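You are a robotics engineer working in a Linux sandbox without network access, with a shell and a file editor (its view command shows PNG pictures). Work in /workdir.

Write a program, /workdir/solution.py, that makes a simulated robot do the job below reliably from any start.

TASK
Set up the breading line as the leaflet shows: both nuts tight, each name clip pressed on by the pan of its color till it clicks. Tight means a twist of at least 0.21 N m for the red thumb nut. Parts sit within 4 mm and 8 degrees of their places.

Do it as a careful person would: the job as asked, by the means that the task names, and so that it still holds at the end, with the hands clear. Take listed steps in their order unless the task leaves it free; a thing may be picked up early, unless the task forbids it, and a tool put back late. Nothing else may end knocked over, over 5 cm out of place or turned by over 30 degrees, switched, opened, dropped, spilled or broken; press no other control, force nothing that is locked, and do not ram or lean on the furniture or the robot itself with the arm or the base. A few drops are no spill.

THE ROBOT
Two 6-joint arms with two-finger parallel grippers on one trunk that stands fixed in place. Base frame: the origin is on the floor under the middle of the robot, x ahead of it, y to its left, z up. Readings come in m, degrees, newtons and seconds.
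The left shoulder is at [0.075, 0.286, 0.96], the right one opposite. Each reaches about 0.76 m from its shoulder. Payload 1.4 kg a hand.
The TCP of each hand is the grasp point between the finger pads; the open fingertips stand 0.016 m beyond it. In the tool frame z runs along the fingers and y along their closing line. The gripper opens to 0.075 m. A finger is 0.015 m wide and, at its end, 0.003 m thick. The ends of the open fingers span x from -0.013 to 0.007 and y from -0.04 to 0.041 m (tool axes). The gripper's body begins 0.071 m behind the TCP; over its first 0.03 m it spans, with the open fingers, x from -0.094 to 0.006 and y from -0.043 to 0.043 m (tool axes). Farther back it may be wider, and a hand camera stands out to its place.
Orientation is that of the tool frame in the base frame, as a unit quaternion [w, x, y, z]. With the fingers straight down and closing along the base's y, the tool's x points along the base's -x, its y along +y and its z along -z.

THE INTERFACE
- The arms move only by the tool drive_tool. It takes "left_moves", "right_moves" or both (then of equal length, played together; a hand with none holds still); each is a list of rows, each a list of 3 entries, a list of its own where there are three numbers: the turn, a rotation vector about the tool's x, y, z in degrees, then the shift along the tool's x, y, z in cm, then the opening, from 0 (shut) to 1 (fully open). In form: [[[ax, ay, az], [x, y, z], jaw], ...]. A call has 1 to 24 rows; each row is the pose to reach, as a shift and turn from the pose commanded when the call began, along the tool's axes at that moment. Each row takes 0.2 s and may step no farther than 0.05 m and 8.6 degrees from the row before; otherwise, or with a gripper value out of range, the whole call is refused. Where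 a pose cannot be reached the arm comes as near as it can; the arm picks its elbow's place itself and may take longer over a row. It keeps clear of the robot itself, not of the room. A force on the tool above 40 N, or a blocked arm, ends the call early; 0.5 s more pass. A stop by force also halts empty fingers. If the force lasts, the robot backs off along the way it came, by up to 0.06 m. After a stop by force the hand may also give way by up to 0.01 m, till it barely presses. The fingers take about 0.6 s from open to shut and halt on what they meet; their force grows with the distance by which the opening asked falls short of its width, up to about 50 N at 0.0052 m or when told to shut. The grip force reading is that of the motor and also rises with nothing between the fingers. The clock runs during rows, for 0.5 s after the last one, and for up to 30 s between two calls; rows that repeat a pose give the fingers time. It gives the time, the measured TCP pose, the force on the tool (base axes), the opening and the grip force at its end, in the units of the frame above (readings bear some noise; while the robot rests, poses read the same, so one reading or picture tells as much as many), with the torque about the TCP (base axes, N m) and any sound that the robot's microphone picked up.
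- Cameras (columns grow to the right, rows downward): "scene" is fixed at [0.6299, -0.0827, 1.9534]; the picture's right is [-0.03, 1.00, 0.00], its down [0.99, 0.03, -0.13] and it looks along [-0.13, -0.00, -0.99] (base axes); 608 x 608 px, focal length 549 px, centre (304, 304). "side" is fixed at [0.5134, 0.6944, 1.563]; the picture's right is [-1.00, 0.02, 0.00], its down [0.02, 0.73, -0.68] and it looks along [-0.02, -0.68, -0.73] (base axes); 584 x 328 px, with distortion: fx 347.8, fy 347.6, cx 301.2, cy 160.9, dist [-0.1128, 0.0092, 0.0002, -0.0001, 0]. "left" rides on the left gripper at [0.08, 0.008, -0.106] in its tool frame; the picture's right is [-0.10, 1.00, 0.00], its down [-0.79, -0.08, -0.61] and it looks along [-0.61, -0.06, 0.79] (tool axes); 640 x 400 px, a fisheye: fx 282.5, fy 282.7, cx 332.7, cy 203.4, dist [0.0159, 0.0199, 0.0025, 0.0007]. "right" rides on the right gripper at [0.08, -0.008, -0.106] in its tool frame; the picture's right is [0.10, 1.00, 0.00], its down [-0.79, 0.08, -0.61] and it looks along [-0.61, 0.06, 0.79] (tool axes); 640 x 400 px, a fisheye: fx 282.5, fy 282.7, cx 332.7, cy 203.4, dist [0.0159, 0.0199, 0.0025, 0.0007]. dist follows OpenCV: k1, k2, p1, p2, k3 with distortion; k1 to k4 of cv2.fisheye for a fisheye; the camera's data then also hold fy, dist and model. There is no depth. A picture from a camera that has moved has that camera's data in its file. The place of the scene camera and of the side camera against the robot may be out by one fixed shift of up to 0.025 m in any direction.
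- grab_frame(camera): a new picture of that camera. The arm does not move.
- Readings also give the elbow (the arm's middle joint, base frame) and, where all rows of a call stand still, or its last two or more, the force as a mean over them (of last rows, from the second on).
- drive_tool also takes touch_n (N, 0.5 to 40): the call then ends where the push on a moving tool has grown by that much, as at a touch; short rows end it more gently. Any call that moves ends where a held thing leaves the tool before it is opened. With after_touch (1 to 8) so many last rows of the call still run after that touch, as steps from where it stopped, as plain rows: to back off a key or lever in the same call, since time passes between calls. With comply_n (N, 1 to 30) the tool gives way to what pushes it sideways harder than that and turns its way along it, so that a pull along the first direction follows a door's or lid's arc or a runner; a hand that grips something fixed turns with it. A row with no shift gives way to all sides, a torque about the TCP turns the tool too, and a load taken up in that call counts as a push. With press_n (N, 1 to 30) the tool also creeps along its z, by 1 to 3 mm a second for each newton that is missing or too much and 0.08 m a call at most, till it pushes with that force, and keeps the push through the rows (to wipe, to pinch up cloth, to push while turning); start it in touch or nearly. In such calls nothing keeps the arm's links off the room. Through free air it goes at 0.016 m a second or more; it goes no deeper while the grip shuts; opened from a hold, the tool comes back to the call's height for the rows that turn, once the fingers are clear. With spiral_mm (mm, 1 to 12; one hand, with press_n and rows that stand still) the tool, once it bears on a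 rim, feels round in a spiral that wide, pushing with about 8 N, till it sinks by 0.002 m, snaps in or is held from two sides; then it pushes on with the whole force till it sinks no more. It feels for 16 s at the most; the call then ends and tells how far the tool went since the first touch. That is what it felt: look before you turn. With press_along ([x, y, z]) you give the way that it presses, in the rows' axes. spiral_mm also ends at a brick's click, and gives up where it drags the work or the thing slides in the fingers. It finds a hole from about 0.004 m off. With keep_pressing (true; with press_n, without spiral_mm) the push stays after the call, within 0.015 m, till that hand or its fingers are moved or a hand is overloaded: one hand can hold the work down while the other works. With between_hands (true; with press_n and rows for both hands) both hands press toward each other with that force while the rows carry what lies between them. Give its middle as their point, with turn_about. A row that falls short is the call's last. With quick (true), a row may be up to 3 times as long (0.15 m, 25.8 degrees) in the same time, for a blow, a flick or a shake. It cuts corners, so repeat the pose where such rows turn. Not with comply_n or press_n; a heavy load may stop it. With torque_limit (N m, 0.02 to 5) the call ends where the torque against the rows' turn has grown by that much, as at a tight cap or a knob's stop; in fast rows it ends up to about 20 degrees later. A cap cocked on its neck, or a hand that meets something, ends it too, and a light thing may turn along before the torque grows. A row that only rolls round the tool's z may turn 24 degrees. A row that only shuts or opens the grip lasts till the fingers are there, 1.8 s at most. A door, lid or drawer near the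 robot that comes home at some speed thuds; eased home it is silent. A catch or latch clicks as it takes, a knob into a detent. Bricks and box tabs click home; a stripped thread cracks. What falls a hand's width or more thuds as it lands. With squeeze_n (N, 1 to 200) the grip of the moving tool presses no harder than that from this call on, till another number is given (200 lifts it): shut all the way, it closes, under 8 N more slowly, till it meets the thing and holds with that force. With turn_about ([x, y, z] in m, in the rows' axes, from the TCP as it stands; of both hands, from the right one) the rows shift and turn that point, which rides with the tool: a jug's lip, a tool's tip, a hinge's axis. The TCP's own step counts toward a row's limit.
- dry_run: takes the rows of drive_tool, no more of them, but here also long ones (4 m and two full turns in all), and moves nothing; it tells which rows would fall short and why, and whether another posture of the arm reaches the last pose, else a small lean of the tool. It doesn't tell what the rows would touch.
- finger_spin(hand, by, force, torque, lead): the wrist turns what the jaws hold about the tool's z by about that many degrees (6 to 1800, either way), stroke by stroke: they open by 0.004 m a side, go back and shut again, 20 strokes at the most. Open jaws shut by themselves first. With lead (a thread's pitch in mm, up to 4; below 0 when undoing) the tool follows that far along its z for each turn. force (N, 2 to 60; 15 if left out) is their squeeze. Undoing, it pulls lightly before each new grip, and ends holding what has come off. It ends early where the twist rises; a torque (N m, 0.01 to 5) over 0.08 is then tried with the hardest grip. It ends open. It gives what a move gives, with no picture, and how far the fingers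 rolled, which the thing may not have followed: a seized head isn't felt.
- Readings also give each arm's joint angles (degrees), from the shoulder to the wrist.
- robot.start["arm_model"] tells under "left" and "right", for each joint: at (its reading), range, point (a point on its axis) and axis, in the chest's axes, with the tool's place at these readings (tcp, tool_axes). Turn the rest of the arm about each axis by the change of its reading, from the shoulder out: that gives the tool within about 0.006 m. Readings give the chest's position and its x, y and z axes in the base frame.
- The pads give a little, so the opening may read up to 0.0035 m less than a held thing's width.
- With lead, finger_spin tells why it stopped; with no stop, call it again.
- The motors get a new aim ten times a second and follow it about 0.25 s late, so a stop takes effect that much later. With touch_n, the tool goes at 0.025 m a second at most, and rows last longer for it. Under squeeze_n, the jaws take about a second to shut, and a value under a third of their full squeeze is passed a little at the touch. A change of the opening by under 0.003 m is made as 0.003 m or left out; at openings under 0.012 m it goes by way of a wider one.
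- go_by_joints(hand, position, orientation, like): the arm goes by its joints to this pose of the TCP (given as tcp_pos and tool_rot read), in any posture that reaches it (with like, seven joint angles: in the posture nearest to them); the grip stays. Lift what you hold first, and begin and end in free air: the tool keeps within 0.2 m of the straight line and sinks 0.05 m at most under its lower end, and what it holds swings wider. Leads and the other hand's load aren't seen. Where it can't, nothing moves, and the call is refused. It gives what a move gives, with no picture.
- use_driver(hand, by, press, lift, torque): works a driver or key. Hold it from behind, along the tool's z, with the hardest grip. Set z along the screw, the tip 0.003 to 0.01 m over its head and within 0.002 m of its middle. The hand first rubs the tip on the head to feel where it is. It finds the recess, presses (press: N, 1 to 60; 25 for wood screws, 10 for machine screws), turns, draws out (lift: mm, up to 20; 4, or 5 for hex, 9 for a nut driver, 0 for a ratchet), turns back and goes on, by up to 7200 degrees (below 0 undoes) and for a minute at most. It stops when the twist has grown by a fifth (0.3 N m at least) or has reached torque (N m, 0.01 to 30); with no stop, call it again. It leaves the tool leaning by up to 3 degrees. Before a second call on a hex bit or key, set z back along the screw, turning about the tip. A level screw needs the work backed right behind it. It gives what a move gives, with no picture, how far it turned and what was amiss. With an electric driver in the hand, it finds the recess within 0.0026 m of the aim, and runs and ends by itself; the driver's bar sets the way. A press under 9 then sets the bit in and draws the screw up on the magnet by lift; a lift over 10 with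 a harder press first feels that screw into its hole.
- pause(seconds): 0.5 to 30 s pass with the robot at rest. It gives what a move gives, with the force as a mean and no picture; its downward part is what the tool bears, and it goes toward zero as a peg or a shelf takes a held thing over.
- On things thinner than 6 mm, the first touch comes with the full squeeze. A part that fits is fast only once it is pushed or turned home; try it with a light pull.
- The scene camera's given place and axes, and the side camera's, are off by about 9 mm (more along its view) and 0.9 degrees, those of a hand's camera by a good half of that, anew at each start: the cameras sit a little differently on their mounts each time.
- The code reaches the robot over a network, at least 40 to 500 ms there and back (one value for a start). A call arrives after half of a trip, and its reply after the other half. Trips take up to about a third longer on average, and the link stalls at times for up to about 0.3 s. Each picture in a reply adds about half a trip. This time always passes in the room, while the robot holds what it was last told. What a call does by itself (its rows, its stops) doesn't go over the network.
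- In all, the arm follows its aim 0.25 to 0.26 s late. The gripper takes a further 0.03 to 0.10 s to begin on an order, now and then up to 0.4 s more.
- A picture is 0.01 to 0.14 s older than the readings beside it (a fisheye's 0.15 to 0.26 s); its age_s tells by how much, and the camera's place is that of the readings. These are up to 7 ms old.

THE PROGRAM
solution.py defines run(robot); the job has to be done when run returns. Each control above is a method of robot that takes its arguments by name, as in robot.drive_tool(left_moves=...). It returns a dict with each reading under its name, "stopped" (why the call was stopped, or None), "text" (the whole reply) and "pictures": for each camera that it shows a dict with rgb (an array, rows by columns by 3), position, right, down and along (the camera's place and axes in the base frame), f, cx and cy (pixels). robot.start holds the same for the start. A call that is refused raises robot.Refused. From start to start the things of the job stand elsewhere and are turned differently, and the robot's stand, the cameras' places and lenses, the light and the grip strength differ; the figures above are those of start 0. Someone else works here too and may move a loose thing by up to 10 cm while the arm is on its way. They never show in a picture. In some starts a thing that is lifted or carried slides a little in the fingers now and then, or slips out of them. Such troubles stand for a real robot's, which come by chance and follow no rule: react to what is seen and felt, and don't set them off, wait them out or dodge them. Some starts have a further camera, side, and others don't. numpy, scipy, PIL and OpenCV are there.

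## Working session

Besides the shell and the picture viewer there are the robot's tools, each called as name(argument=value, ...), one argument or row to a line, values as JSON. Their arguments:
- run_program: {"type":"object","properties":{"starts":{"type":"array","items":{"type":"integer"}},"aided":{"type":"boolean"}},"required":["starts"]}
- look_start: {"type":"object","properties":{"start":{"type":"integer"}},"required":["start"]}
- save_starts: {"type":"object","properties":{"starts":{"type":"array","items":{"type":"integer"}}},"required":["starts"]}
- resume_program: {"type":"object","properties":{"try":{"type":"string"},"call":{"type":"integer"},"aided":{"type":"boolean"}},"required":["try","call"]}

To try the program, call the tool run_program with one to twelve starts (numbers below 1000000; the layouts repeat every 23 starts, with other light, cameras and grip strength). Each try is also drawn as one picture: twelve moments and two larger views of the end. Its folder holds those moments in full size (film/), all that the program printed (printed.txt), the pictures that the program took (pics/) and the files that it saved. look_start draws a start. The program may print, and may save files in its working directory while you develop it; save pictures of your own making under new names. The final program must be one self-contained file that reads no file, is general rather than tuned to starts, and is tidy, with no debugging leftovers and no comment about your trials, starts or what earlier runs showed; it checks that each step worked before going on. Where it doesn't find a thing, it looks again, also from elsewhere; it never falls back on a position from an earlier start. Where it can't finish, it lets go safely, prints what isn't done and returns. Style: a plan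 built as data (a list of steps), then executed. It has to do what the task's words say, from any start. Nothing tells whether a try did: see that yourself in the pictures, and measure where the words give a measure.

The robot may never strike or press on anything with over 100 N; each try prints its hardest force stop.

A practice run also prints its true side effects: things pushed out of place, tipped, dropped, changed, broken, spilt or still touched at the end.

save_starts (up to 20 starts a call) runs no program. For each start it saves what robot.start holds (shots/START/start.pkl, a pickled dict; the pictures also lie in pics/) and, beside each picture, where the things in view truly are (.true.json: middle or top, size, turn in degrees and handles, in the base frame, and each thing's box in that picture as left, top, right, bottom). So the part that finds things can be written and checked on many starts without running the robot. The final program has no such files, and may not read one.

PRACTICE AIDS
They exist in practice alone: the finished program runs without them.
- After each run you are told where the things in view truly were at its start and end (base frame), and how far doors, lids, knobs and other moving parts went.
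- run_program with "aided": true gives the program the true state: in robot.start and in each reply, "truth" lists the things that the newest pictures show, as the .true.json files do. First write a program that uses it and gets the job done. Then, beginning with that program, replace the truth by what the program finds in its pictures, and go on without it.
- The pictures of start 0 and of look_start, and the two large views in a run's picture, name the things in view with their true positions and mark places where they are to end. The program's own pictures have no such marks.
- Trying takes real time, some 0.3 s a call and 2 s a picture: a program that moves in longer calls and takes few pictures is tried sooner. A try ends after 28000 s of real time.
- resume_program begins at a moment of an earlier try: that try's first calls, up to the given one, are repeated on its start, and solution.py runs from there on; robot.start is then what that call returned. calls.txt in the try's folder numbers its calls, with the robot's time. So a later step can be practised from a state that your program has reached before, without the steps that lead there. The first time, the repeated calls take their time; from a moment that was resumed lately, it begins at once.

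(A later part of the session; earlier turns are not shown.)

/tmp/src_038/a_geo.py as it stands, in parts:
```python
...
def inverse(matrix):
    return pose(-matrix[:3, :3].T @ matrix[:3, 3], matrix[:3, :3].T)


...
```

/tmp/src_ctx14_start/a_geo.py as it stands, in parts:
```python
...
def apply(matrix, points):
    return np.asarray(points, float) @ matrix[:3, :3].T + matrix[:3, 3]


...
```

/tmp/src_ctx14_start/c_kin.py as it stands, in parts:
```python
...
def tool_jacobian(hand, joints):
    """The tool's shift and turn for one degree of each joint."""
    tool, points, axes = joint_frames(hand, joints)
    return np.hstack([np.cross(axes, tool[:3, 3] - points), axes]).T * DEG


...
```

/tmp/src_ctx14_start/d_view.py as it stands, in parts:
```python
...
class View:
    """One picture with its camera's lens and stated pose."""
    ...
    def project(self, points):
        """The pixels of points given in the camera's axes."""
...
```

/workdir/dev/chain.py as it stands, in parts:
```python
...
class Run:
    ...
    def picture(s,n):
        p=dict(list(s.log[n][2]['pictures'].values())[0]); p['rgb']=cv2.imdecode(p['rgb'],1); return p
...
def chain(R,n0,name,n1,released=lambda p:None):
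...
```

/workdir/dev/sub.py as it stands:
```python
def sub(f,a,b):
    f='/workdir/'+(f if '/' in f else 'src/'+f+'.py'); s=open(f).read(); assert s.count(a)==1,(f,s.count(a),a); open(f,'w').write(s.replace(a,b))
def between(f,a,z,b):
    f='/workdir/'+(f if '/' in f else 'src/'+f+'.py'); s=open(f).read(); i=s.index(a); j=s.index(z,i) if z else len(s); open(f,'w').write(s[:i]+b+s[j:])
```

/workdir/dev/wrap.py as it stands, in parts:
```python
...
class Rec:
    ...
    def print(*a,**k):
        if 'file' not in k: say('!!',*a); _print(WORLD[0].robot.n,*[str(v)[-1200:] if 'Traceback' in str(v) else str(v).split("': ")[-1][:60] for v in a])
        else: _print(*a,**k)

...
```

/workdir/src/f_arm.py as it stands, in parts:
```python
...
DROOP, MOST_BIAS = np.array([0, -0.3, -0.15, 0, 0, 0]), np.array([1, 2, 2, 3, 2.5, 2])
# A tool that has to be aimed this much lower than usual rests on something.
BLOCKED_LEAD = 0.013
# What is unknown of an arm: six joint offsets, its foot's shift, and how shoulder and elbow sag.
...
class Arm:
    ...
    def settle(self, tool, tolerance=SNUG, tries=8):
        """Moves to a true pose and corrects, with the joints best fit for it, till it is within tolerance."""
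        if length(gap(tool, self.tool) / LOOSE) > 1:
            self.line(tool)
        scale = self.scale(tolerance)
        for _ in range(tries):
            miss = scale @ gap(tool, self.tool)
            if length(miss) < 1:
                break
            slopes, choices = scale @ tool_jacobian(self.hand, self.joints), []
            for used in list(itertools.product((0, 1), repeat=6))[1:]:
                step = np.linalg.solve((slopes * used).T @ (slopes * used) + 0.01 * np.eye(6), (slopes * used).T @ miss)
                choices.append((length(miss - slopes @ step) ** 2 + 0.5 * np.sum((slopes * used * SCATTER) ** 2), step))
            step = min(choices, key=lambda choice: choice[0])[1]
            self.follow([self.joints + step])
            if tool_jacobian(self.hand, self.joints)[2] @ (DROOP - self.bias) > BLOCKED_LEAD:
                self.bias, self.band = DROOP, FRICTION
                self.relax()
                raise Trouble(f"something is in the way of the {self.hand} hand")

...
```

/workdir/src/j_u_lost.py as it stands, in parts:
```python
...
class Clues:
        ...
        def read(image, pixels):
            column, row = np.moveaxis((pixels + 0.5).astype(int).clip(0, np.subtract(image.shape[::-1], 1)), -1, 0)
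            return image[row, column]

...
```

```bash
cd /workdir && cat src/m_plan.py; cat dev/wrap.py dev/full.py dev/x4.py dev/mk.py
```

```text
# ---------------------------------------------------------------- the plan

class Seat:
    """Where one of some alike parts belongs, in mm from the frame's foot.
    entry: how far over its place the part meets its seat. releases: how far over it the part may be let go.
    play: how far aside it still goes in. doubt: how well pictures show it there, along the frame's axes.
    leans: by how many degrees it may be tipped as it goes on.
    thread: how far over its place it comes to rest before it is screwed down."""

    def __init__(self, names, place, entry, releases, play=3, doubt=(3, 3, 10), leans=(0,), room=RELEASE_ROOM, thread=0):
        self.names, self.pose, self.entry, self.thread = names, pose(np.multiply(place, MM)), entry * MM, thread * MM
        self.kind, self.room = next(kind for name, kind, _ in PARTS if name in names), room
        self.play, self.doubt, self.snug = play * MM, np.multiply(doubt, MM), play < 3
        self.drifts = self.kind in (SIFTER, DRAINER, BRIDGE)
        self.settling = spread(2, 2, 1.5, 2.5) if self.snug or self.kind is CUP else spread(2, 0.1, 0.2, 2.5)
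        self.tolerance = spread(*((0.9, 1.5) if self.snug else (1.5, 2.5)), 2, 0.6 if self.kind is GUARD else 1.5)
        ways = [(raised(self.pose, height * MM) @ pose(rotation=rot_x(lean)), (lean / 7) ** 2 + (height - releases[0]) / 5)
                for height in releases for lean in leans]
        self.goals, self.prices = map(np.array, zip(*ways))
        self.steepness = (np.maximum(self.kind.pitches - 28 - max(leans) / 2.5, 0) / 6) ** 2


def wake(world):
    """Has each arm learn where its camera and its hand truly are, and finds the parts."""
    for arm in world.arms:
        side = SIDE[arm.hand]
        arm.resync()
        arm.swing(arm.joints_for(hand_pose((0.45, 0.32 * side, 1.12), -5 * side, 72))[0])
        arm.mount, _ = arm.find_mount()
        arm.swing(PARKED)
    world.survey()
    for arm in world.arms:
        side = SIDE[arm.hand]
        for x, y, z, heading, pitch in ((0.38, 0.3, 0.99, 0, 0), (0.42, 0.1, 0.96, -80, 10)):
            arm.swing(arm.joints_for(hand_pose((x, y * side, z), heading * side, pitch))[0])
            world.look(arm, world.frame)
        arm.swing(PARKED)
    return True


def look_down_on(world, point, height, target, along=0):
    """Takes the handier camera to a height over a point, and looks for a part, as nearly along a heading as it can."""
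    ways = np.array(list(itertools.product((0, 10, 20, 35), (-0.02, -0.05, -0.08, -0.12), range(-100, 101, 20))))
    views = np.array([hand_pose(point + rot_z(heading) @ (ahead, 0, height), heading, pitch) for pitch, ahead, heading in ways])
    pitch, ahead, heading = ways.T
    costs = pitch / 3 + np.abs(ahead + 0.055) / 0.03 + 12 * np.sin((heading - along) * DEG) ** 2
    way = best_way(world, (costs + [reach_cost(arm, views) for arm in world.arms])[..., None])
    park(world, [arm for arm in world.arms if arm is not way.arm])
    way.arm.jaw = FULL_OPENING
    travel(world, way.arm, views[way.grasp])
    return world.look(way.arm, target)


def check_guard(world):
    """Looks across the guard from close by, to tell which way it faces and where along its length it lies."""
    guard = world.parts["guard"]
    fit = look_down_on(world, guard.pose[:3, 3], 0.17, guard, yaw_of(guard.pose) + 90)
    fit.blank_others(guard)
    starts = [at @ pose(EX * shift * MM) for at in (guard.pose, GUARD.turned_round(guard.pose)) for shift in range(-105, 106, 15)]
    guard.adopt(max((guard.refitted(fit, start) for start in starts), key=lambda trial: trial.matched))
    guard.confirm(in_view=True, least=FAIRLY_SEEN)
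    return True


def hunt(world, part):
    """Looks for a lost part from ever more sides, till a new picture bears out the pose that was found for it."""
    scene = world.scene_fit()
    clues = [Clues(scene, part)]
    likely = world.chart(scene.view).candidates(part.kind, part.colour, world.things(part))
    places = [(part.lost_at, width) for width in (0.02, 0.035, 0.06) * 4] + [(at, 0.015) for at, _ in likely]
    part.lay(part.pose, world.frame)
    for aside in (0, 0.08, -0.08, 0.04, -0.04):
        fit = look_down_on(world, np.r_[part.pose[:2, 3] + (0, aside), TABLE], 0.22, world.frame)
        clues.append(Clues(fit, part))
        trial = part.refitted(fit, part.pose)
        if part.askew or trial.seen <= IN_VIEW or trial.agreement < WELL_SEEN:
            part.lay(likeliest_pose(world.terrain(part), part, clues, places), world.frame)
            if trial.seen <= IN_VIEW or trial.agreement < 0.5 or not part.kind.alike(part.pose, trial.pose):
                continue
        part.lay(trial.pose, world.frame)
        part.lost_at = None
        return
    raise Trouble(f"the {part.name} is nowhere to be seen")


def check_faint(world):
    """Looks from close by for the parts that the scene camera hardly showed."""
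    for part in world.loose():
        if part.mark < 0.5:
            part.lost_at = part.pose
            hunt(world, part)
    return True


def put_back(world, arm):
    """Stands the part in hand at its refuge, or else on a free spot nearby."""
    part = arm.load
    spots, _, costs = free_spots(world, part, None)
    costs += np.minimum(reach_cost(arm, spots[:, None] @ part.kind.turns @ inverse(part.in_hand)).min(1), 100)
    best = costs.argsort()[:30]
    set_down(world, arm, np.vstack([[part.refuge], spots[best]]), np.r_[0, costs[best]])


def withdraw(world):
    """Puts down what is held and takes the hands away. What has left the fingers counts as lost."""
    for arm in world.arms:
        if arm.load and arm.opening > 0.001:
            try:
                put_back(world, arm)
            except Trouble as trouble:
                print(trouble)
        arm.bias, arm.band = DROOP, FRICTION
        if part := arm.load:
            arm.load = part.holder = part.carrier = None
            part.pose = part.lost_at = arm.tool @ part.in_hand
        if np.abs(arm.joints - PARKED).max() > 10:
            arm.relax()
            if arm.opening > 0.001:
                arm.grip(max(arm.jaw, arm.opening + 0.008))
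            rise(world, arm, 0.02)
    park(world, world.arms)


def recover(world):
    """Takes the hands away, finds everything anew, and stands up what has fallen anywhere but into its seat."""
    withdraw(world)
    lost = [part for part in world.parts.values() if part.askew or part.lost_at is not None]
    for part in lost:
        part.lost_at = part.pose if part.lost_at is None else part.lost_at
        part.pose, part.carrier = flat_pose(*part.pose[:2, 3], yaw_of(part.pose)), None
    world.survey_again()
    for part in lost:
        hunt(world, part)
        for seat in SEATS:
            if part.name in seat.names and not seat.snug and sits(world, part, seat):
                part.seat, part.carrier, part.askew = seat, "frame", False
        if part.askew and not set_aside(world, part):
            raise Trouble(f"the {part.name} lies where it cannot be taken")
        park(world, world.arms)


def move(world, part, way, seat=None):
    """Takes a part to its seat, or to the way's spot. A grasp that has gone wrong is less liked from then on."""
    part.refuge = way.spot if part.askew else part.pose
    try:
        pick(world, part, way)
        if way.spot is None:
            insert(world, way.arm, seat)
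        else:
            set_down(world, way.arm, way.spot[None], np.zeros(1))
            part.moves += 1
    except Trouble:
        part.mishaps[way.arm.hand] += part.kind.kinship(way.grasp)
        raise


def set_aside(world, part, tow=None):
    """Stands a part on a free spot, out of the way of a tow if there is one. Tells whether it could."""
    frame = tow.frames[-1] if tow else world.frame.pose
    seats = [seat_costs(world, seat, frame) for seat in SEATS if part.name in seat.names]
    way = way_by_spot(world, part, pick_costs(world, part), np.min(seats, 0), tow)
    if np.isfinite(way.cost):
        move(world, part, way)
    return np.isfinite(way.cost)


def bring_frame(world):
    """Takes one step toward having the frame within easy reach. Tells whether it is there."""
    fixed = []
    while tow := choose_tow(world, fixed):
        if not tow.blockers:
            tow_frame(world, tow)
            return False
        stuck = next((part for part in tow.blockers if not set_aside(world, part, tow)), None)
        if not stuck:
            return False
        fixed.append(stuck)
    return True


def sits(world, part, seat, within=0.004):
    miss = misfit(world, part, seat)
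    miss[2] -= 0 if part.tight else np.clip(miss[2], 0, seat.thread)
    return not part.missing and length(miss[:2]) < within and abs(miss[2]) < 0.004 and length(miss[3:]) < 6 * DEG


def make_room(world, part, gain):
    """Sets aside a neighbour without which a part is easier to take by some gain. Tells whether it did."""
    def trouble(without):
        return -np.log(np.exp(-pick_costs(world, part, world.terrain(without))).sum() + 1e-20)

    before, part.hemmed = trouble(None), True
    gains = {other: before - trouble(other) - other.moves for other in world.loose()
             if other is not part and length(other.pose[:2, 3] - part.pose[:2, 3]) < 0.22}
    return any(set_aside(world, other) for other in sorted(gains, key=gains.get)[::-1] if gains[other] > gain)


def fit_parts(world, seats):
    """Takes one step toward having a part on each of the seats. Tells whether they all have one."""
    empty = [seat for seat in seats if not any(part.seat is seat for part in world.parts.values())]
    if any(seat.kind is GUARD for seat in empty):
        check_guard(world)
    options = [(way_to_seat(world, world.parts[name], seat), world.parts[name], seat)
               for seat in empty for name in seat.names if not world.parts[name].seat]
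    if not options:
        return True
    way, part, seat = min(options, key=lambda option: option[0].cost + hindrance(world, option[2], empty))
    if way.cost > 3 * HANDLING_COST and make_room(world, part, 2 * HANDLING_COST * np.isfinite(way.cost)):
        return False
    if not np.isfinite(way.cost):
        draw_nearer(world, part)
        part.lost_at = part.pose
        raise Trouble(f"the {part.name} was out of reach")
    move(world, part, way, seat)
    if part.seat and (not sits(world, part, seat, 0.009 if seat.drifts else 0.004) or part.kind is CLIP and not clicked(way.arm)):
        part.seat = None
        raise Trouble(f"the {part.name} does not sit right")
    if part.seat and seat.drifts and not sits(world, part, seat, min(2.6 + 0.3 * part.touch_ups, 4) * MM):
        part.seat, part.touch_ups = None, part.touch_ups + 1
        part.mishaps[way.arm.hand] += part.kind.kinship(way.grasp) / 3
    return False


def tighten_nuts(world):
    """Takes one step toward having both nuts tight. Tells whether they are."""
    slack = [part for part in world.seated() if part.kind is NUT and not part.tight]
    if slack:
        screw_down(world, slack[0])
    return not slack


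def inspect(world):
    """Looks over the line from above, and takes the hands away. A part that has left its seat is fitted anew."""
    doubtful = [part for part in world.seated() if part.kind not in (GUARD, NUT)]
    for x in (-0.09, 0.13, 0.02):
        if doubtful:
            look_down_on(world, apply(world.frame.pose, (x, 0, 0)), 0.17, world.frame)
            doubtful = [part for part in doubtful if part.seen < IN_VIEW or not sits(world, part, part.seat)]
    for part in doubtful:
        part.seat = part.seat if part.seen < IN_VIEW else None
    park(world, world.arms)
    return all(part.seat for part in doubtful)


NUTS, BRIDGES = ("nut 1", "nut 2"), ("bridge 1", "bridge 2")
PREPARATION = [
    ("find the parts", wake),
    ("look again for faint parts", check_faint),
    ("see which way the splash guard faces", check_guard),
    ("bring the frame within reach", bring_frame),
]
PLAN = PREPARATION + [
    ("set the splash guard on its studs", fit_parts,
     [Seat(["guard"], (0, STUD_Y, DECK), 18, [8], 2, (4, 1.5, 4), range(-24, 25, 4), 0.018)]),
    ("set the thumb nuts on the studs", fit_parts,
     [Seat(NUTS, (x, STUD_Y, 64), 12, [6], 1.3, (1, 1, 0.7), thread=7) for x in (-STUD_X, STUD_X)]),
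    ("tighten the thumb nuts", tighten_nuts),
    ("hang the pans in the frame", fit_parts,
     [Seat([name], (x, 0, 11), 47, [11, 17, 23]) for name, x in zip(("white pan", "yellow pan", "orange pan"), WINDOWS)]),
    ("lay the grids in their pans", fit_parts,
     [Seat([name], (x, 0, 15), 45, [1, 8, 15, 22]) for name, x in zip(("sifting grid", "draining grid"), WINDOWS)]),
    ("set the drip bridges over the joints", fit_parts,
     [Seat(BRIDGES, (x, 0, 50), 10, [1]) for x in (-52.5, 52.5)]),
    ("press the name clips on", fit_parts,
     [Seat([name], (x, RIB_Y, DECK), 5.5, [1], 1.3, (1.2, 1.2, 1))
      for name, x in zip(("starch clip", "egg clip", "crumbs clip"), WINDOWS)]),
    ("stand the fork cup in its hole", fit_parts, [Seat(["cup"], (*CUP_HOLE, FLOOR), 53, [2, 12, 22])]),
    ("check the whole line", inspect),
]
SEATS = tuple(seat for _, _, *lists in PLAN for seats in lists for seat in seats)


def carry_out(world, number):
    """Repeats a step of the plan till it reports its end, and recovers from troubles on the way.
    An earlier step of the assembly that has come undone goes first."""
    troubles = 0
    for _ in range(40):
        try:
            if troubles > 7:
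                withdraw(world)
                break
            if world.troubled:
                recover(world)
            world.troubled = False
            if all(step(world, *arguments) for _, step, *arguments in PLAN[min(number, len(PREPARATION)):number + 1]):
                return True
        except (Trouble, world.robot.Refused) as trouble:
            print(f"Trouble in '{PLAN[number][0]}': {trouble}")
            troubles, world.troubled = troubles + 1, True
    return False


def run(robot):
    world = World(robot)
    for number in range(len(PLAN)):
        if not carry_out(world, number):
            print("Not done:", "; ".join(title for title, *_ in PLAN[number:]))
            return
    print("The breading line is set up.")


def wrap(d,p=360): return (d+p/2)%p-p/2
import pickle as _pk, time as _t, base64 as _b, zlib as _z, traceback as _tb, os as _os, sys as _sys
class Rec:
    def __init__(s,robot): s.r=robot; s.start=robot.start; s.Refused=robot.Refused; s.log=[]; s.n=globals().get('CALL0',0); s.truth=None; s.time=0
    def __getattr__(s,n):
        f=getattr(s.r,n)
        def g(**k):
            d=f(**k); s.n+=1
            if d.get('truth'): s.truth=d['truth']
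            if n!='grab_frame':
                if d.get('stopped'): say('!! STOP',s.n,d['stopped'][:90])
                snd=[l for l in d['text'].split('\n') if 'sound' in l.lower() or 'heard' in l.lower()]
                if snd: say('!! SND',s.n,snd)
            s.log.append(_z.compress(_pk.dumps((n,k,dict(d,pictures={c:dict(p,rgb=cv2.imencode('.jpg',p['rgb'],[1,96,cv2.IMWRITE_JPEG_SAMPLING_FACTOR,cv2.IMWRITE_JPEG_SAMPLING_FACTOR_444])[1]) for c,p in d['pictures'].items()}) if n=='grab_frame' else {a:b for a,b in d.items() if a!='pictures'})),1)); s.time=d.get('time_s',getattr(s,'time',0)); return d
        return g
    def note(s,*a): s.log.append(_z.compress(_pk.dumps(('note',a,None))))
    def save(s):
        _pk.dump((s.start,[_pk.loads(_z.decompress(l)) for l in s.log]),open('log.pkl','wb'))
np.set_printoptions(suppress=True,precision=1,linewidth=200)
def g6(v): return np.r_[v[:3]/MM,v[3:]/DEG]
def ori(yaw=0,pitch=0): return rot_z(yaw)@rot_y(-pitch)@FINGERS_DOWN
def _draw(fit,sc=2):
    im=cv2.resize((255*(fit.view.rgb/255.)**.8).astype('u1'),None,fx=sc,fy=sc,interpolation=cv2.INTER_CUBIC)
    if len(fit.owner)>=10:
        for p,m in zip(fit.linearise(fit.state)[0],fit.match):
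            cv2.circle(im,tuple(int(v) for v in ((p+.5)*sc-.5)*8),5,(0,255,0) if m>0.3 else (255,0,255),-1,cv2.LINE_AA,3)
    return im[::-1,::-1,::-1].copy() if fit.view.fisheye else im[...,::-1]
def _state(world):
    return dict(parts={n:{k:(v.hand if k=='holder' and v else SEATS.index(v) if k=='seat' and v else v) for k,v in vars(p).items() if k not in('shape','kind')} for n,p in world.parts.items()},
        arms={a.hand:{k:(v.name if k=='load' and v else v) for k,v in vars(a).items() if k not in('robot','reply')} for a in world.arms},
        world={k:v for k,v in vars(world).items() if k not in('robot','parts','frame','arms')})
def _restore(world,st):
    arms={a.hand:a for a in world.arms}; vars(world).update(st['world'])
    if 'table' in st: world.table=np.array([[.3,-.5],[.8,.5]])
    for n,d in st['parts'].items():
        p=world.parts[n]; vars(p).update(d); p.holder=arms.get(p.holder); p.seat=None if p.seat is None else SEATS[p.seat]
        if p.cov.shape==(6,6): p.cov=block_diag(p.cov,np.zeros((3,3)))
    for h,d in st['arms'].items():
        a=arms[h]; vars(a).update(d); a.load=world.parts.get(a.load)
        if globals().get('RESET'): a.band=FRICTION
STATES={}; LOOKS=[]; VERBOSE=False; FOCUS=[None]
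def mark(world,name):
    STATES[name]=(world.robot.n,_pk.dumps(_state(world))); print('MARK',name,world.robot.n,flush=True)
_look=World.look
def _look2(self,arm,*a,**k):
    before=_pk.dumps(_state(self)); fit=_look(self,arm,*a,**k); n=self.robot.n
    LOOKS.append((n,arm.hand,before,_pk.dumps(_state(self))))
    _os.makedirs('fit',exist_ok=True); cv2.imwrite(f'fit/{n:04d}.jpg',_draw(fit),[1,75])
    if True:
        f=arm.load or FOCUS[0]
        say('             look',n,g6(gap(fit.camera,fit.starts[0])),'frame %.2f/%d'%(self.frame.agreement,self.frame.seen),f and '%s %.2f/%d'%(f.name,f.agreement,f.seen))
    return fit
World.look=_look2
def guarded(robot,body):
    robot=Rec(robot)
    if 'RESUME' in globals():
        pic=dict(rgb=np.zeros((8,8,3),'u1'),right=EX,down=EY,along=EZ,position=EX,f=1,cx=0,cy=0); robot.start=dict(robot.start,pictures=dict(left=pic,right=pic))
        for h in SIDE:
            for k,v in(('_tool_rot',[1,0,0,0]),('_tcp_pos',[.3,0,1]),('_opening',0)): robot.start.setdefault(h+k,v)
    world=WORLD[0]=World(robot)
    if 'RESUME' in globals(): _restore(world,_pk.loads(_z.decompress(_b.b64decode(RESUME))))
    try: body(world)
    except Exception: print(_tb.format_exc()[-1200:])
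    robot.save(); _pk.dump((STATES,LOOKS),open('states.pkl','wb'))
_follow=Arm.follow
def _follow2(self,path,*a,**k):
    q,b,w=self.joints,self.bias,self.band
    try: _follow(self,path,*a,**k)
    finally: self.robot.note('follow',self.hand,self.robot.n,q,np.array(path)[-1],self.joints,b,w,k.get('free',True))
Arm.follow=_follow2
LOGF=open('trace.txt','w') if 'open' in dir(__builtins__) or True else None
def say(*a): print(*a,file=LOGF,flush=True)
_TN={'frame':'breading frame','white pan':'white breading pan','yellow pan':'yellow breading pan','orange pan':'orange breading pan','guard':'splash guard','bridge':'drip bridge','nut':'red thumb nut','egg clip':'egg name clip','crumbs clip':'crumbs name clip','starch clip':'starch name clip','cup':'fork cup'}
def true_rel(world,part):
    T=world.robot.truth; T=T['things'] if isinstance(T,dict) else T
    if not T: return ''
    n=part.name.rstrip(' 12'); c=[o for o in T if o['name']==_TN.get(n,n)]; f=[o for o in T if o['name']=='breading frame']
    if not c or not f: return 'unseen'
    o=min(c,key=lambda o:length(np.array(o['centre'][:2])-part.pose[:2,3])); f=f[0]
    F=flat_pose(*f['centre'][:2],f['yaw'])@pose((-0.0275,-0.0015,0))
    if part is world.frame: return 'TRUE %.3f %.3f %.0f'%(*F[:2,3],f['yaw'])
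    p=apply(inverse(F),o['centre'])/MM; return 'TRUE(%.0f %.0f z%.0f yaw%.0f tilt%.0f)'%(p[0],p[1],(o['foot_top_z'][0]-TABLE)/MM,wrap(o['yaw']-f['yaw']),o['tilt'])
def clock(world):
    return '%4d %4.0fs'%(world.robot.n,world.robot.time)
WORLD=[None]
def _trace(name,before=None,after=None):
    f=globals()[name]
    def g(*a,**k):
        w=WORLD[0]
        if before: say(clock(w),name,before(*a))
        r=f(*a,**k)
        try:
            if after: say(clock(w),' ',name,'->',after(r,*a))
        except Exception as e: say('trace error',name,e)
        return r
    globals()[name]=g
def _rel(w,p): 
    at=inverse(w.frame.pose)@p.pose; return '%s (%.1f %.1f z%.1f yaw%.1f tilt%.1f) %.2f/%d %s'%(p.name,*at[:3,3]/MM,yaw_of(at),tilt_of(at),p.agreement,p.seen,true_rel(w,p))
def _gn(kind,g): return 'p%d h%d'%(PITCHES[g%14],g//28)
def _mv(w,p,way,seat=None):
    FOCUS[0]=p; mark(w,'m%d'%w.robot.n,True)
    return '%s %s %s t%d cost %.1f %s'%(p.name,way.arm.hand,_gn(p.kind,way.grasp),TWISTS[way.twist],way.cost,'seat' if way.spot is None else 'spot %.2f %.2f %.2f'%tuple(way.spot[:3,3]))
def _tw(w,t):
    FOCUS[0]=w.frame; mark(w,'m%d'%w.robot.n,True)
    return '%s %s from %.3f %.3f %.0f to %.3f %.3f %.0f'%(t.arm.hand,_gn(FRAME,t.grasp),*w.frame.pose[:2,3],yaw_of(w.frame.pose),*t.frames[-1][:2,3],yaw_of(t.frames[-1]))
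def mark(world,name,quiet=False):
    STATES[name]=(world.robot.n,_pk.dumps(_state(world)))
if 'move' in globals():
    _trace('move',_mv); _trace('tow_frame',_tw,lambda r,w,t:'%.3f %.3f %.1f %.2f %s'%(*w.frame.pose[:2,3],yaw_of(w.frame.pose),w.frame.agreement,true_rel(w,w.frame)))
    _trace('pick',None,lambda r,w,p,way:'open %.1f off %s %.2f/%d'%(way.arm.opening/MM,g6(gap(inverse(p.in_hand),p.kind.grasps[way.grasp])),p.agreement,p.seen))
    _trace('close_in',None,lambda r,w,a,*k:_rel(w,a.load)); _trace('held_fast',None,lambda r,w,a,s:'%s %s'%(r,_rel(w,a.load))); _trace('check_guard',None,lambda r,w:_rel(w,w.parts['guard'])); _trace('look_down_on',None,lambda r,w,*k:' '.join('%s:%.2f/%d:%.0f,%.0f,%.0f'%(p.name[:2],p.agreement,p.seen,length(misfit(w,p,p.seat)[:2])/MM,misfit(w,p,p.seat)[2]/MM,length(misfit(w,p,p.seat)[3:])/DEG) for p in w.seated())); _trace('let_go',lambda w,a,*k:_rel(w,a.load),lambda r,w,*k:_rel(w,FOCUS[0]))
    _trace('screw_down',lambda w,n:(FOCUS.__setitem__(0,n),mark(w,'m%d'%w.robot.n),n.name)[2],lambda r,w,n:_rel(w,n)); _trace('recover',lambda w:'',lambda r,w:' '.join('%.2f'%p.mark for p in w.loose()))
    _trace('press_home',None,lambda r,a:'%s %s'%(r,a.reply[a.hand+'_ft_force'])); _trace('next_offset',None,lambda r,w,a,s,m:'%s after %s %s'%(r/MM,np.array(m[-1])/MM,true_rel(w,a.load)))
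    _print=print
    def print(*a,**k):
        if 'file' not in k: say('!!',*a); _print(WORLD[0].robot.n,*[str(v)[-1200:] if 'Traceback' in str(v) else str(v).split("': ")[-1][:60] for v in a])
        else: _print(*a,**k)

_bear=Arm.bear
def _bear2(self,path,force=(0,0,0),pace=GENTLE,**k):
    _bear(self,path,force,pace,**k)
    if pace is STEADY: say(clock(WORLD[0]),'stroke',self.hand,'T',self.reply[self.hand+'_torque'][2],'o%.1f'%(self.opening/MM),true_rel(WORLD[0],FOCUS[0]))
Arm.bear=_bear2
def _mid(w,p): return '%s (%.0f %.0f z%.0f yaw%.0f tilt%.0f)'%(p.name,*(apply(inverse(w.frame.pose)@p.pose,p.shape.bounds.mean(0))/MM),wrap(yaw_of(p.pose)-yaw_of(w.frame.pose)),tilt_of(p.pose))
def _tmid(world,part):
    T=world.robot.truth or []; n=part.name.rstrip(' 12'); c=[o for o in T if o['name']==_TN.get(n,n)]; f=[o for o in T if o['name']=='breading frame']
    if not c or not f: return 'unseen'
    o=min(c,key=lambda o:length(np.array(o['centre'][:2])-part.pose[:2,3])); f=f[0]; F=flat_pose(*f['centre'][:2],f['yaw'])@pose((-0.0275,-0.0015,0))
    return 'TRUE(%.0f %.0f z%.0f yaw%.0f tilt%.0f)'%(*(apply(inverse(F),o['centre'])/MM),wrap(o['yaw']-f['yaw']),o['tilt'])
if 'hunt' in globals():
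    _trace('hunt',lambda w,p:(FOCUS.__setitem__(0,p),mark(w,'h%d'%w.robot.n),p.name)[2],lambda r,w,p:_mid(w,p)+' '+_tmid(w,p))
    _lay=Part.lay
    def _lay2(self,at,f): _lay(self,at,f); say(clock(WORLD[0]),'   lay',_mid(WORLD[0],self))
    Part.lay=_lay2
def body(world):
    first=0 if "RESUME" not in globals() else 4 if world.seated() else 3
    for k in range(len(PLAN))[first:globals().get('LAST',99)]:
        if not carry_out(world,k): print('NOT DONE',PLAN[k][0]); break
    say(clock(world),'end')
def run(robot): guarded(robot,body)
def body(world):
    if 'RESUME' not in globals(): [carry_out(world,k) for k in range(4)]
    p=world.parts['sifting grid']; FOCUS[0]=p; mark(world,'d'); print(_rel(world,p))
    draw_nearer(world,p); print('drawn',true_rel(world,p)); say(_rel(world,p)); p.lost_at=p.pose
    recover(world); say(_rel(world,p)); print('pick cost %.1f'%pick_costs(world,p).min(),true_rel(world,p))
def run(robot): guarded(robot,body)
# usage: mk.py script [try mark]
import sys,glob,pickle,base64,zlib
src=''.join(open(f).read() for f in sorted(glob.glob('/workdir/src/*.py')))
extra=''
if len(sys.argv)>2:
    d=glob.glob(f'/workdir/runs/{sys.argv[2]}*')[0]; S,L=pickle.load(open(d+'/states.pkl','rb')); n,st=S[sys.argv[3]] if not sys.argv[3].isdigit() else [(l[0],l[3]) for l in L if l[0]==int(sys.argv[3])][0]
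    extra=f"CALL0={n}\nRESUME={base64.b64encode(zlib.compress(st))!r}\n"; print('resume',d.split('/')[-1],'call',n)
open('/workdir/solution.py','w').write(src+'\n'+extra+open('/workdir/dev/wrap.py').read()+open(sys.argv[1]).read())
compile(open('/workdir/solution.py').read(),'s','exec')
```

```bash
cd /workdir && python - <<'E'
exec(open('/workdir/dev/sub.py').read())
sub('f_arm','''# A tool that has to be aimed this much lower than usual rests on something.
BLOCKED_LEAD = 0.013''','''# A tool that has to be aimed lower than usual by this many degrees of the shoulder rests on something.
BLOCKED_LEAD = 1.6''')
sub('f_arm','''            if tool_jacobian(self.hand, self.joints)[2] @ (DROOP - self.bias) > BLOCKED_LEAD:
''','''            lift = tool_jacobian(self.hand, self.joints)[2]
            if lift @ (DROOP - self.bias) > BLOCKED_LEAD * abs(lift[1]):
''')
E
cat dev/t_surv3.py; cat dev/chain.py | head -60; ls runs | tail -16
```

```text
exec(open('/workdir/dev/offline.py').read())
SC=pickle.load(open('/workdir/scenes.pkl','rb')); CAM=pickle.load(open('/workdir/cams.pkl','rb')); ST=load(0)
for k,(pic,T) in list(SC.items()):
    if isinstance(k,int) or str(k).startswith('045_start14') and str(k)[-1] in '1356': continue
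    R=Fake(ST); W=World(R); R.next={'pictures':{'scene':pic}}; W.survey(); to=CAM[k]@inverse(W.scene_camera); bad=[]
    for p in W.parts.values():
        c=[o for o in T if o['name']==tname(p.name)]
        if not c: bad.append((p.name,'hidden')); continue
        at=to@p.pose; o=min(c,key=lambda o:length(true_pose(o)[:2,3]-at[:2,3])); e=length(true_pose(o)[:2,3]-at[:2,3]); y=abs(wrap(yaw_of(at)-yaw_of(true_pose(o)),180 if p.kind is GUARD else p.kind.period or 1))
        if e>.02 or y>8 or getattr(p,'mark',1)<.5: bad.append((p.name,int(e/MM),int(y),round(float(getattr(p,'mark',0)),2)))
    print(k,bad,flush=True)
exec(open('/workdir/dev/offline.py').read())
import ev,re
class Run:
    def __init__(s,t):
        s.t=t; d=rundir(t); s.S,L=pickle.load(open(d+'/states.pkl','rb')); s.L={l[0]:l for l in L}; s.trace=open(d+'/trace.txt').read().split('\n')
        st,log=pickle.load(open(d+'/log.pkl','rb')); log=[l for l in log if l[0]!='note']; n0=len(open(d+'/calls.txt').read().strip().split('\n'))-len(log)
        s.log={n0+1+k:l for k,l in enumerate(log)}
    def picture(s,n):
        p=dict(list(s.log[n][2]['pictures'].values())[0]); p['rgb']=cv2.imdecode(p['rgb'],1); return p
    def truth(s,n):
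        last={}
        for k in range(max(min(s.log),n-60),n+1):
            by={}
            for o in (s.log[k][2].get('truth') or []): by.setdefault(o['name'],[]).append(o)
            last.update({a:b for a,b in by.items() if len(b)>=len(last.get(a,[])) or k==n})
        return sum(last.values(),[])
    def true_rel(s,n,name,near):
        T=s.truth(n); org,yaw=ev.errors(T,True); F=flat_pose(*org,yaw)
        return min((inverse(F)@true_pose(o) for o in T if o['name']==tname(name)),key=lambda a:length(a[:3,3]-near))
    def moves(s,pat):
        cur=None
        for l in s.trace:
            m=re.match(r' *(\d+) +\d+s move (.*) (left|right) (p\S+ h\d+ t\S+) cost \S+ (\w+)',l)
            if m: cur=(int(m[1]),m[2],m[4]) if re.search(pat,m[2]) and m[5]=='seat' and m[4].endswith('t0') else None; ci=None
            elif cur and 'close_in ->' in l: ci=ci or int(l.split()[0])
            elif cur and '!!' in l: cur=None
            elif cur and 'let_go ->' in l: yield cur+(ci,int(l.split()[0])); cur=None
W0=[None]
def world_at(R,n,after=False):
    W=World(Fake(ST0)); _restore(W,pickle.loads(R.L[n][3 if after else 2])); return W
ST0=load(0)
def chain(R,n0,name,n1,released=lambda p:None):
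    mine=prev=None; out={}
    for n in sorted(k for k in R.L if n0<k<=n1):
        W=world_at(R,n); p=W.parts[name]; arm=[a for a in W.arms if a.hand==R.L[n][1]][0]; target=None
        if mine is None:
            f=Part(name,p.kind,p.colour); p.cov,p.stretch=f.cov,f.stretch; p.doubt(SURVEYED); target=p
        elif p.holder and not mine.holder:
            T=prev@inverse(p.in_hand); g=min(p.kind.grasps,key=lambda g:np.abs(g-inverse(p.in_hand)).sum()); off=gap(inverse(mine.pose@g)@T,np.eye(4))
            p.in_hand=inverse(g@nudge(np.eye(4),off*(1,0,1,0,1,0))); p.pose=arm.tool@p.in_hand; p.cov,p.stretch=mine.cov,mine.stretch; p.loosen(.6,2); target=p
        elif mine.holder and not p.holder:
            p.cov,p.stretch=mine.cov,mine.stretch; p.pose[2,3]=(W.frame.pose@p.seat.pose)[2,3]+p.seat.thread; p.doubt(spread(2,2,1.5,2.5)); released(p); target=p
        else: p.pose,p.cov,p.stretch,p.in_hand=mine.pose,mine.cov,mine.stretch,mine.in_hand
        W.robot.next={'pictures':{arm.hand:R.picture(n)}}; fit=W.look(arm,target); mine=p; prev=pickle.loads(R.L[n][3])['parts'][name]['pose']
        at=inverse(W.frame.pose)@p.pose; out[n]=((at[:3,3]-R.true_rel(n,name,at[:3,3])[:3,3])/MM,p.agreement,fit)
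    return out
RUNS=['042_start%d'%s for s in(117,120,121,124,126,127,128,131,134)]
def report(pat,runs=RUNS,verbose=True,**k):
    A=[]
    for t in runs:
        R=Run(t)
        for n0,name,g,ci,n1 in R.moves(pat):
            o=chain(R,n0,name,n1,**k); ks=sorted(o); e=[o[ci][0],o[ks[-2]][0],o[n1][0]]; A.append(e)
            if verbose: print(t[-3:],n0,name[:4],g,*['(%4.1f %4.1f %4.1f)'%tuple(v) for v in e],'%.2f %.2f'%(o[ci][1],o[n1][1]),flush=True)
    print('med',np.median(np.array(A)[...,2],0).round(1),'rms',*np.sqrt((np.array(A)**2).mean(0)).round(1),'top',*np.sort(length(np.array(A)[...,:2]),0)[-3:].T.round(1),flush=True)
if __name__=='__main__': report(sys.argv[1])
049_start146
050_start299
050_start302
050_start303
050_start306
050_start309
050_start313
050_start316
050_start317
050_start318
050_start319
050_start320
050_start321
051_start318
052_start1
053_start323
```

```bash
cd /workdir && export OMP_NUM_THREADS=1 OPENBLAS_NUM_THREADS=1 && cat dev/offline.py && cat > dev/t_x.py <<'E'
exec(open('/workdir/dev/chain.py').read())
R=Run('053_start323'); pic=R.picture(9); V=View(pic); T=R.log[9][2]['truth']
ims=[]
for o in T:
    if 'clip' in o['name'] or 'pan' in o['name'] or 'nut' in o['name']:
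        px=V.project(apply(inverse(V.stated),np.array(o['centre']))).round().astype(int)
        c=V.rgb[px[1]-30:px[1]+30,px[0]-30:px[0]+30]; ims.append(cv2.resize(c,None,fx=4,fy=4,interpolation=cv2.INTER_NEAREST)); print(o['name'],np.round(o['centre'],3),V.rgb[px[1],px[0]])
cv2.imwrite('/workdir/v/a.png',np.vstack([np.hstack(ims[:4]),np.hstack(ims[4:8])])[...,::-1])
E
python dev/t_x.py
```

```text
exec(open('/workdir/dev/env.py').read())
LEAF=pickle.load(open('/workdir/leaf.pkl','rb'))
def truth_world(s):
    st=load(s); R=Fake(st); W=World(R); th=truth(s)
    for p in W.parts.values():
        o=[o for o in th if o['name']==tname(p.name)][0]; th.remove(o); p.pose=true_pose(o)
    W.leaflet=LEAF[s%23]
    return W
def _restore(world,st):
    arms={a.hand:a for a in world.arms}; vars(world).update(st['world'])
    for n,d in st['parts'].items():
        p=world.parts[n]; vars(p).update(d); p.holder=arms.get(p.holder); p.seat=None if p.seat is None else SEATS[p.seat]
    for h,d in st['arms'].items():
        a=arms[h]; vars(a).update(d); a.load=world.parts.get(a.load)
def rundir(t): return glob.glob(f'/workdir/runs/{t}*')[0]
def state_world(t,mark):
    d=rundir(t); S,L=pickle.load(open(d+'/states.pkl','rb')); st=pickle.load(open(d+'/log.pkl','rb'))[0]
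    W=World(Fake(load(0))); _restore(W,pickle.loads(S[mark][1] if isinstance(mark,str) else [l for l in L if l[0]==abs(mark)][0][3 if mark>0 else 2])); return W
def pictures(t,n0=None):
    d=rundir(t); st,log=pickle.load(open(d+'/log.pkl','rb')); total=len(open(d+'/calls.txt').read().strip().split('\n')); n=total-sum(l[0]!='note' for l in log); P={}
    for name,k,r in log:
        if name=='note': continue
        n+=1
        if name=='grab_frame': P[n]=list(r['pictures'].values())[0]; P[n]['rgb']=cv2.imdecode(P[n]['rgb'],1)
    return PTraceback (most recent call last):
  File "/workdir/dev/t_x.py", line 1, in <module>
    exec(open('/workdir/dev/chain.py').read())
    ~~~~^^^^^^^^^^^^^^^^^^^^^^^^^^^^^^^^^^^^^^
  File "<string>", line 56, in <module>
IndexError: list index out of range
```

View /workdir/v/a.png

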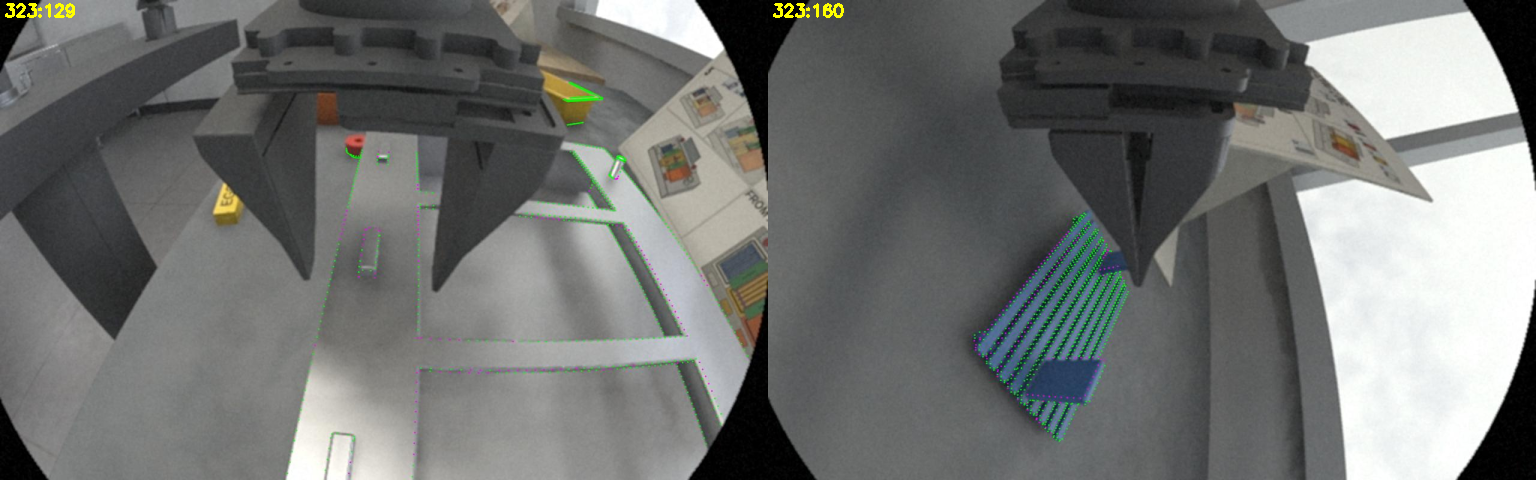

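```bash
cd /workdir && export OMP_NUM_THREADS=1 OPENBLAS_NUM_THREADS=1 && sed -i "s/^if __name__=='__main__': report.*$//" dev/chain.py && python dev/t_x.py
```

```text
white breading pan [0.58 0.12 0.77] [226 214 196]
yellow breading pan [0.77 0.26 0.77] [206 157  49]
orange breading pan [0.43 0.17 0.77] [231 141 106]
starch name clip [ 0.37 -0.17  0.75] [230 221 212]
egg name clip [ 0.37 -0.07  0.75] [242 233 213]
crumbs name clip [ 0.37 -0.28  0.75] [255 239 220]
red thumb nut [0.47 0.03 0.75] [222 114 102]
red thumb nut [ 0.44 -0.35  0.75] [122  56  45]
```

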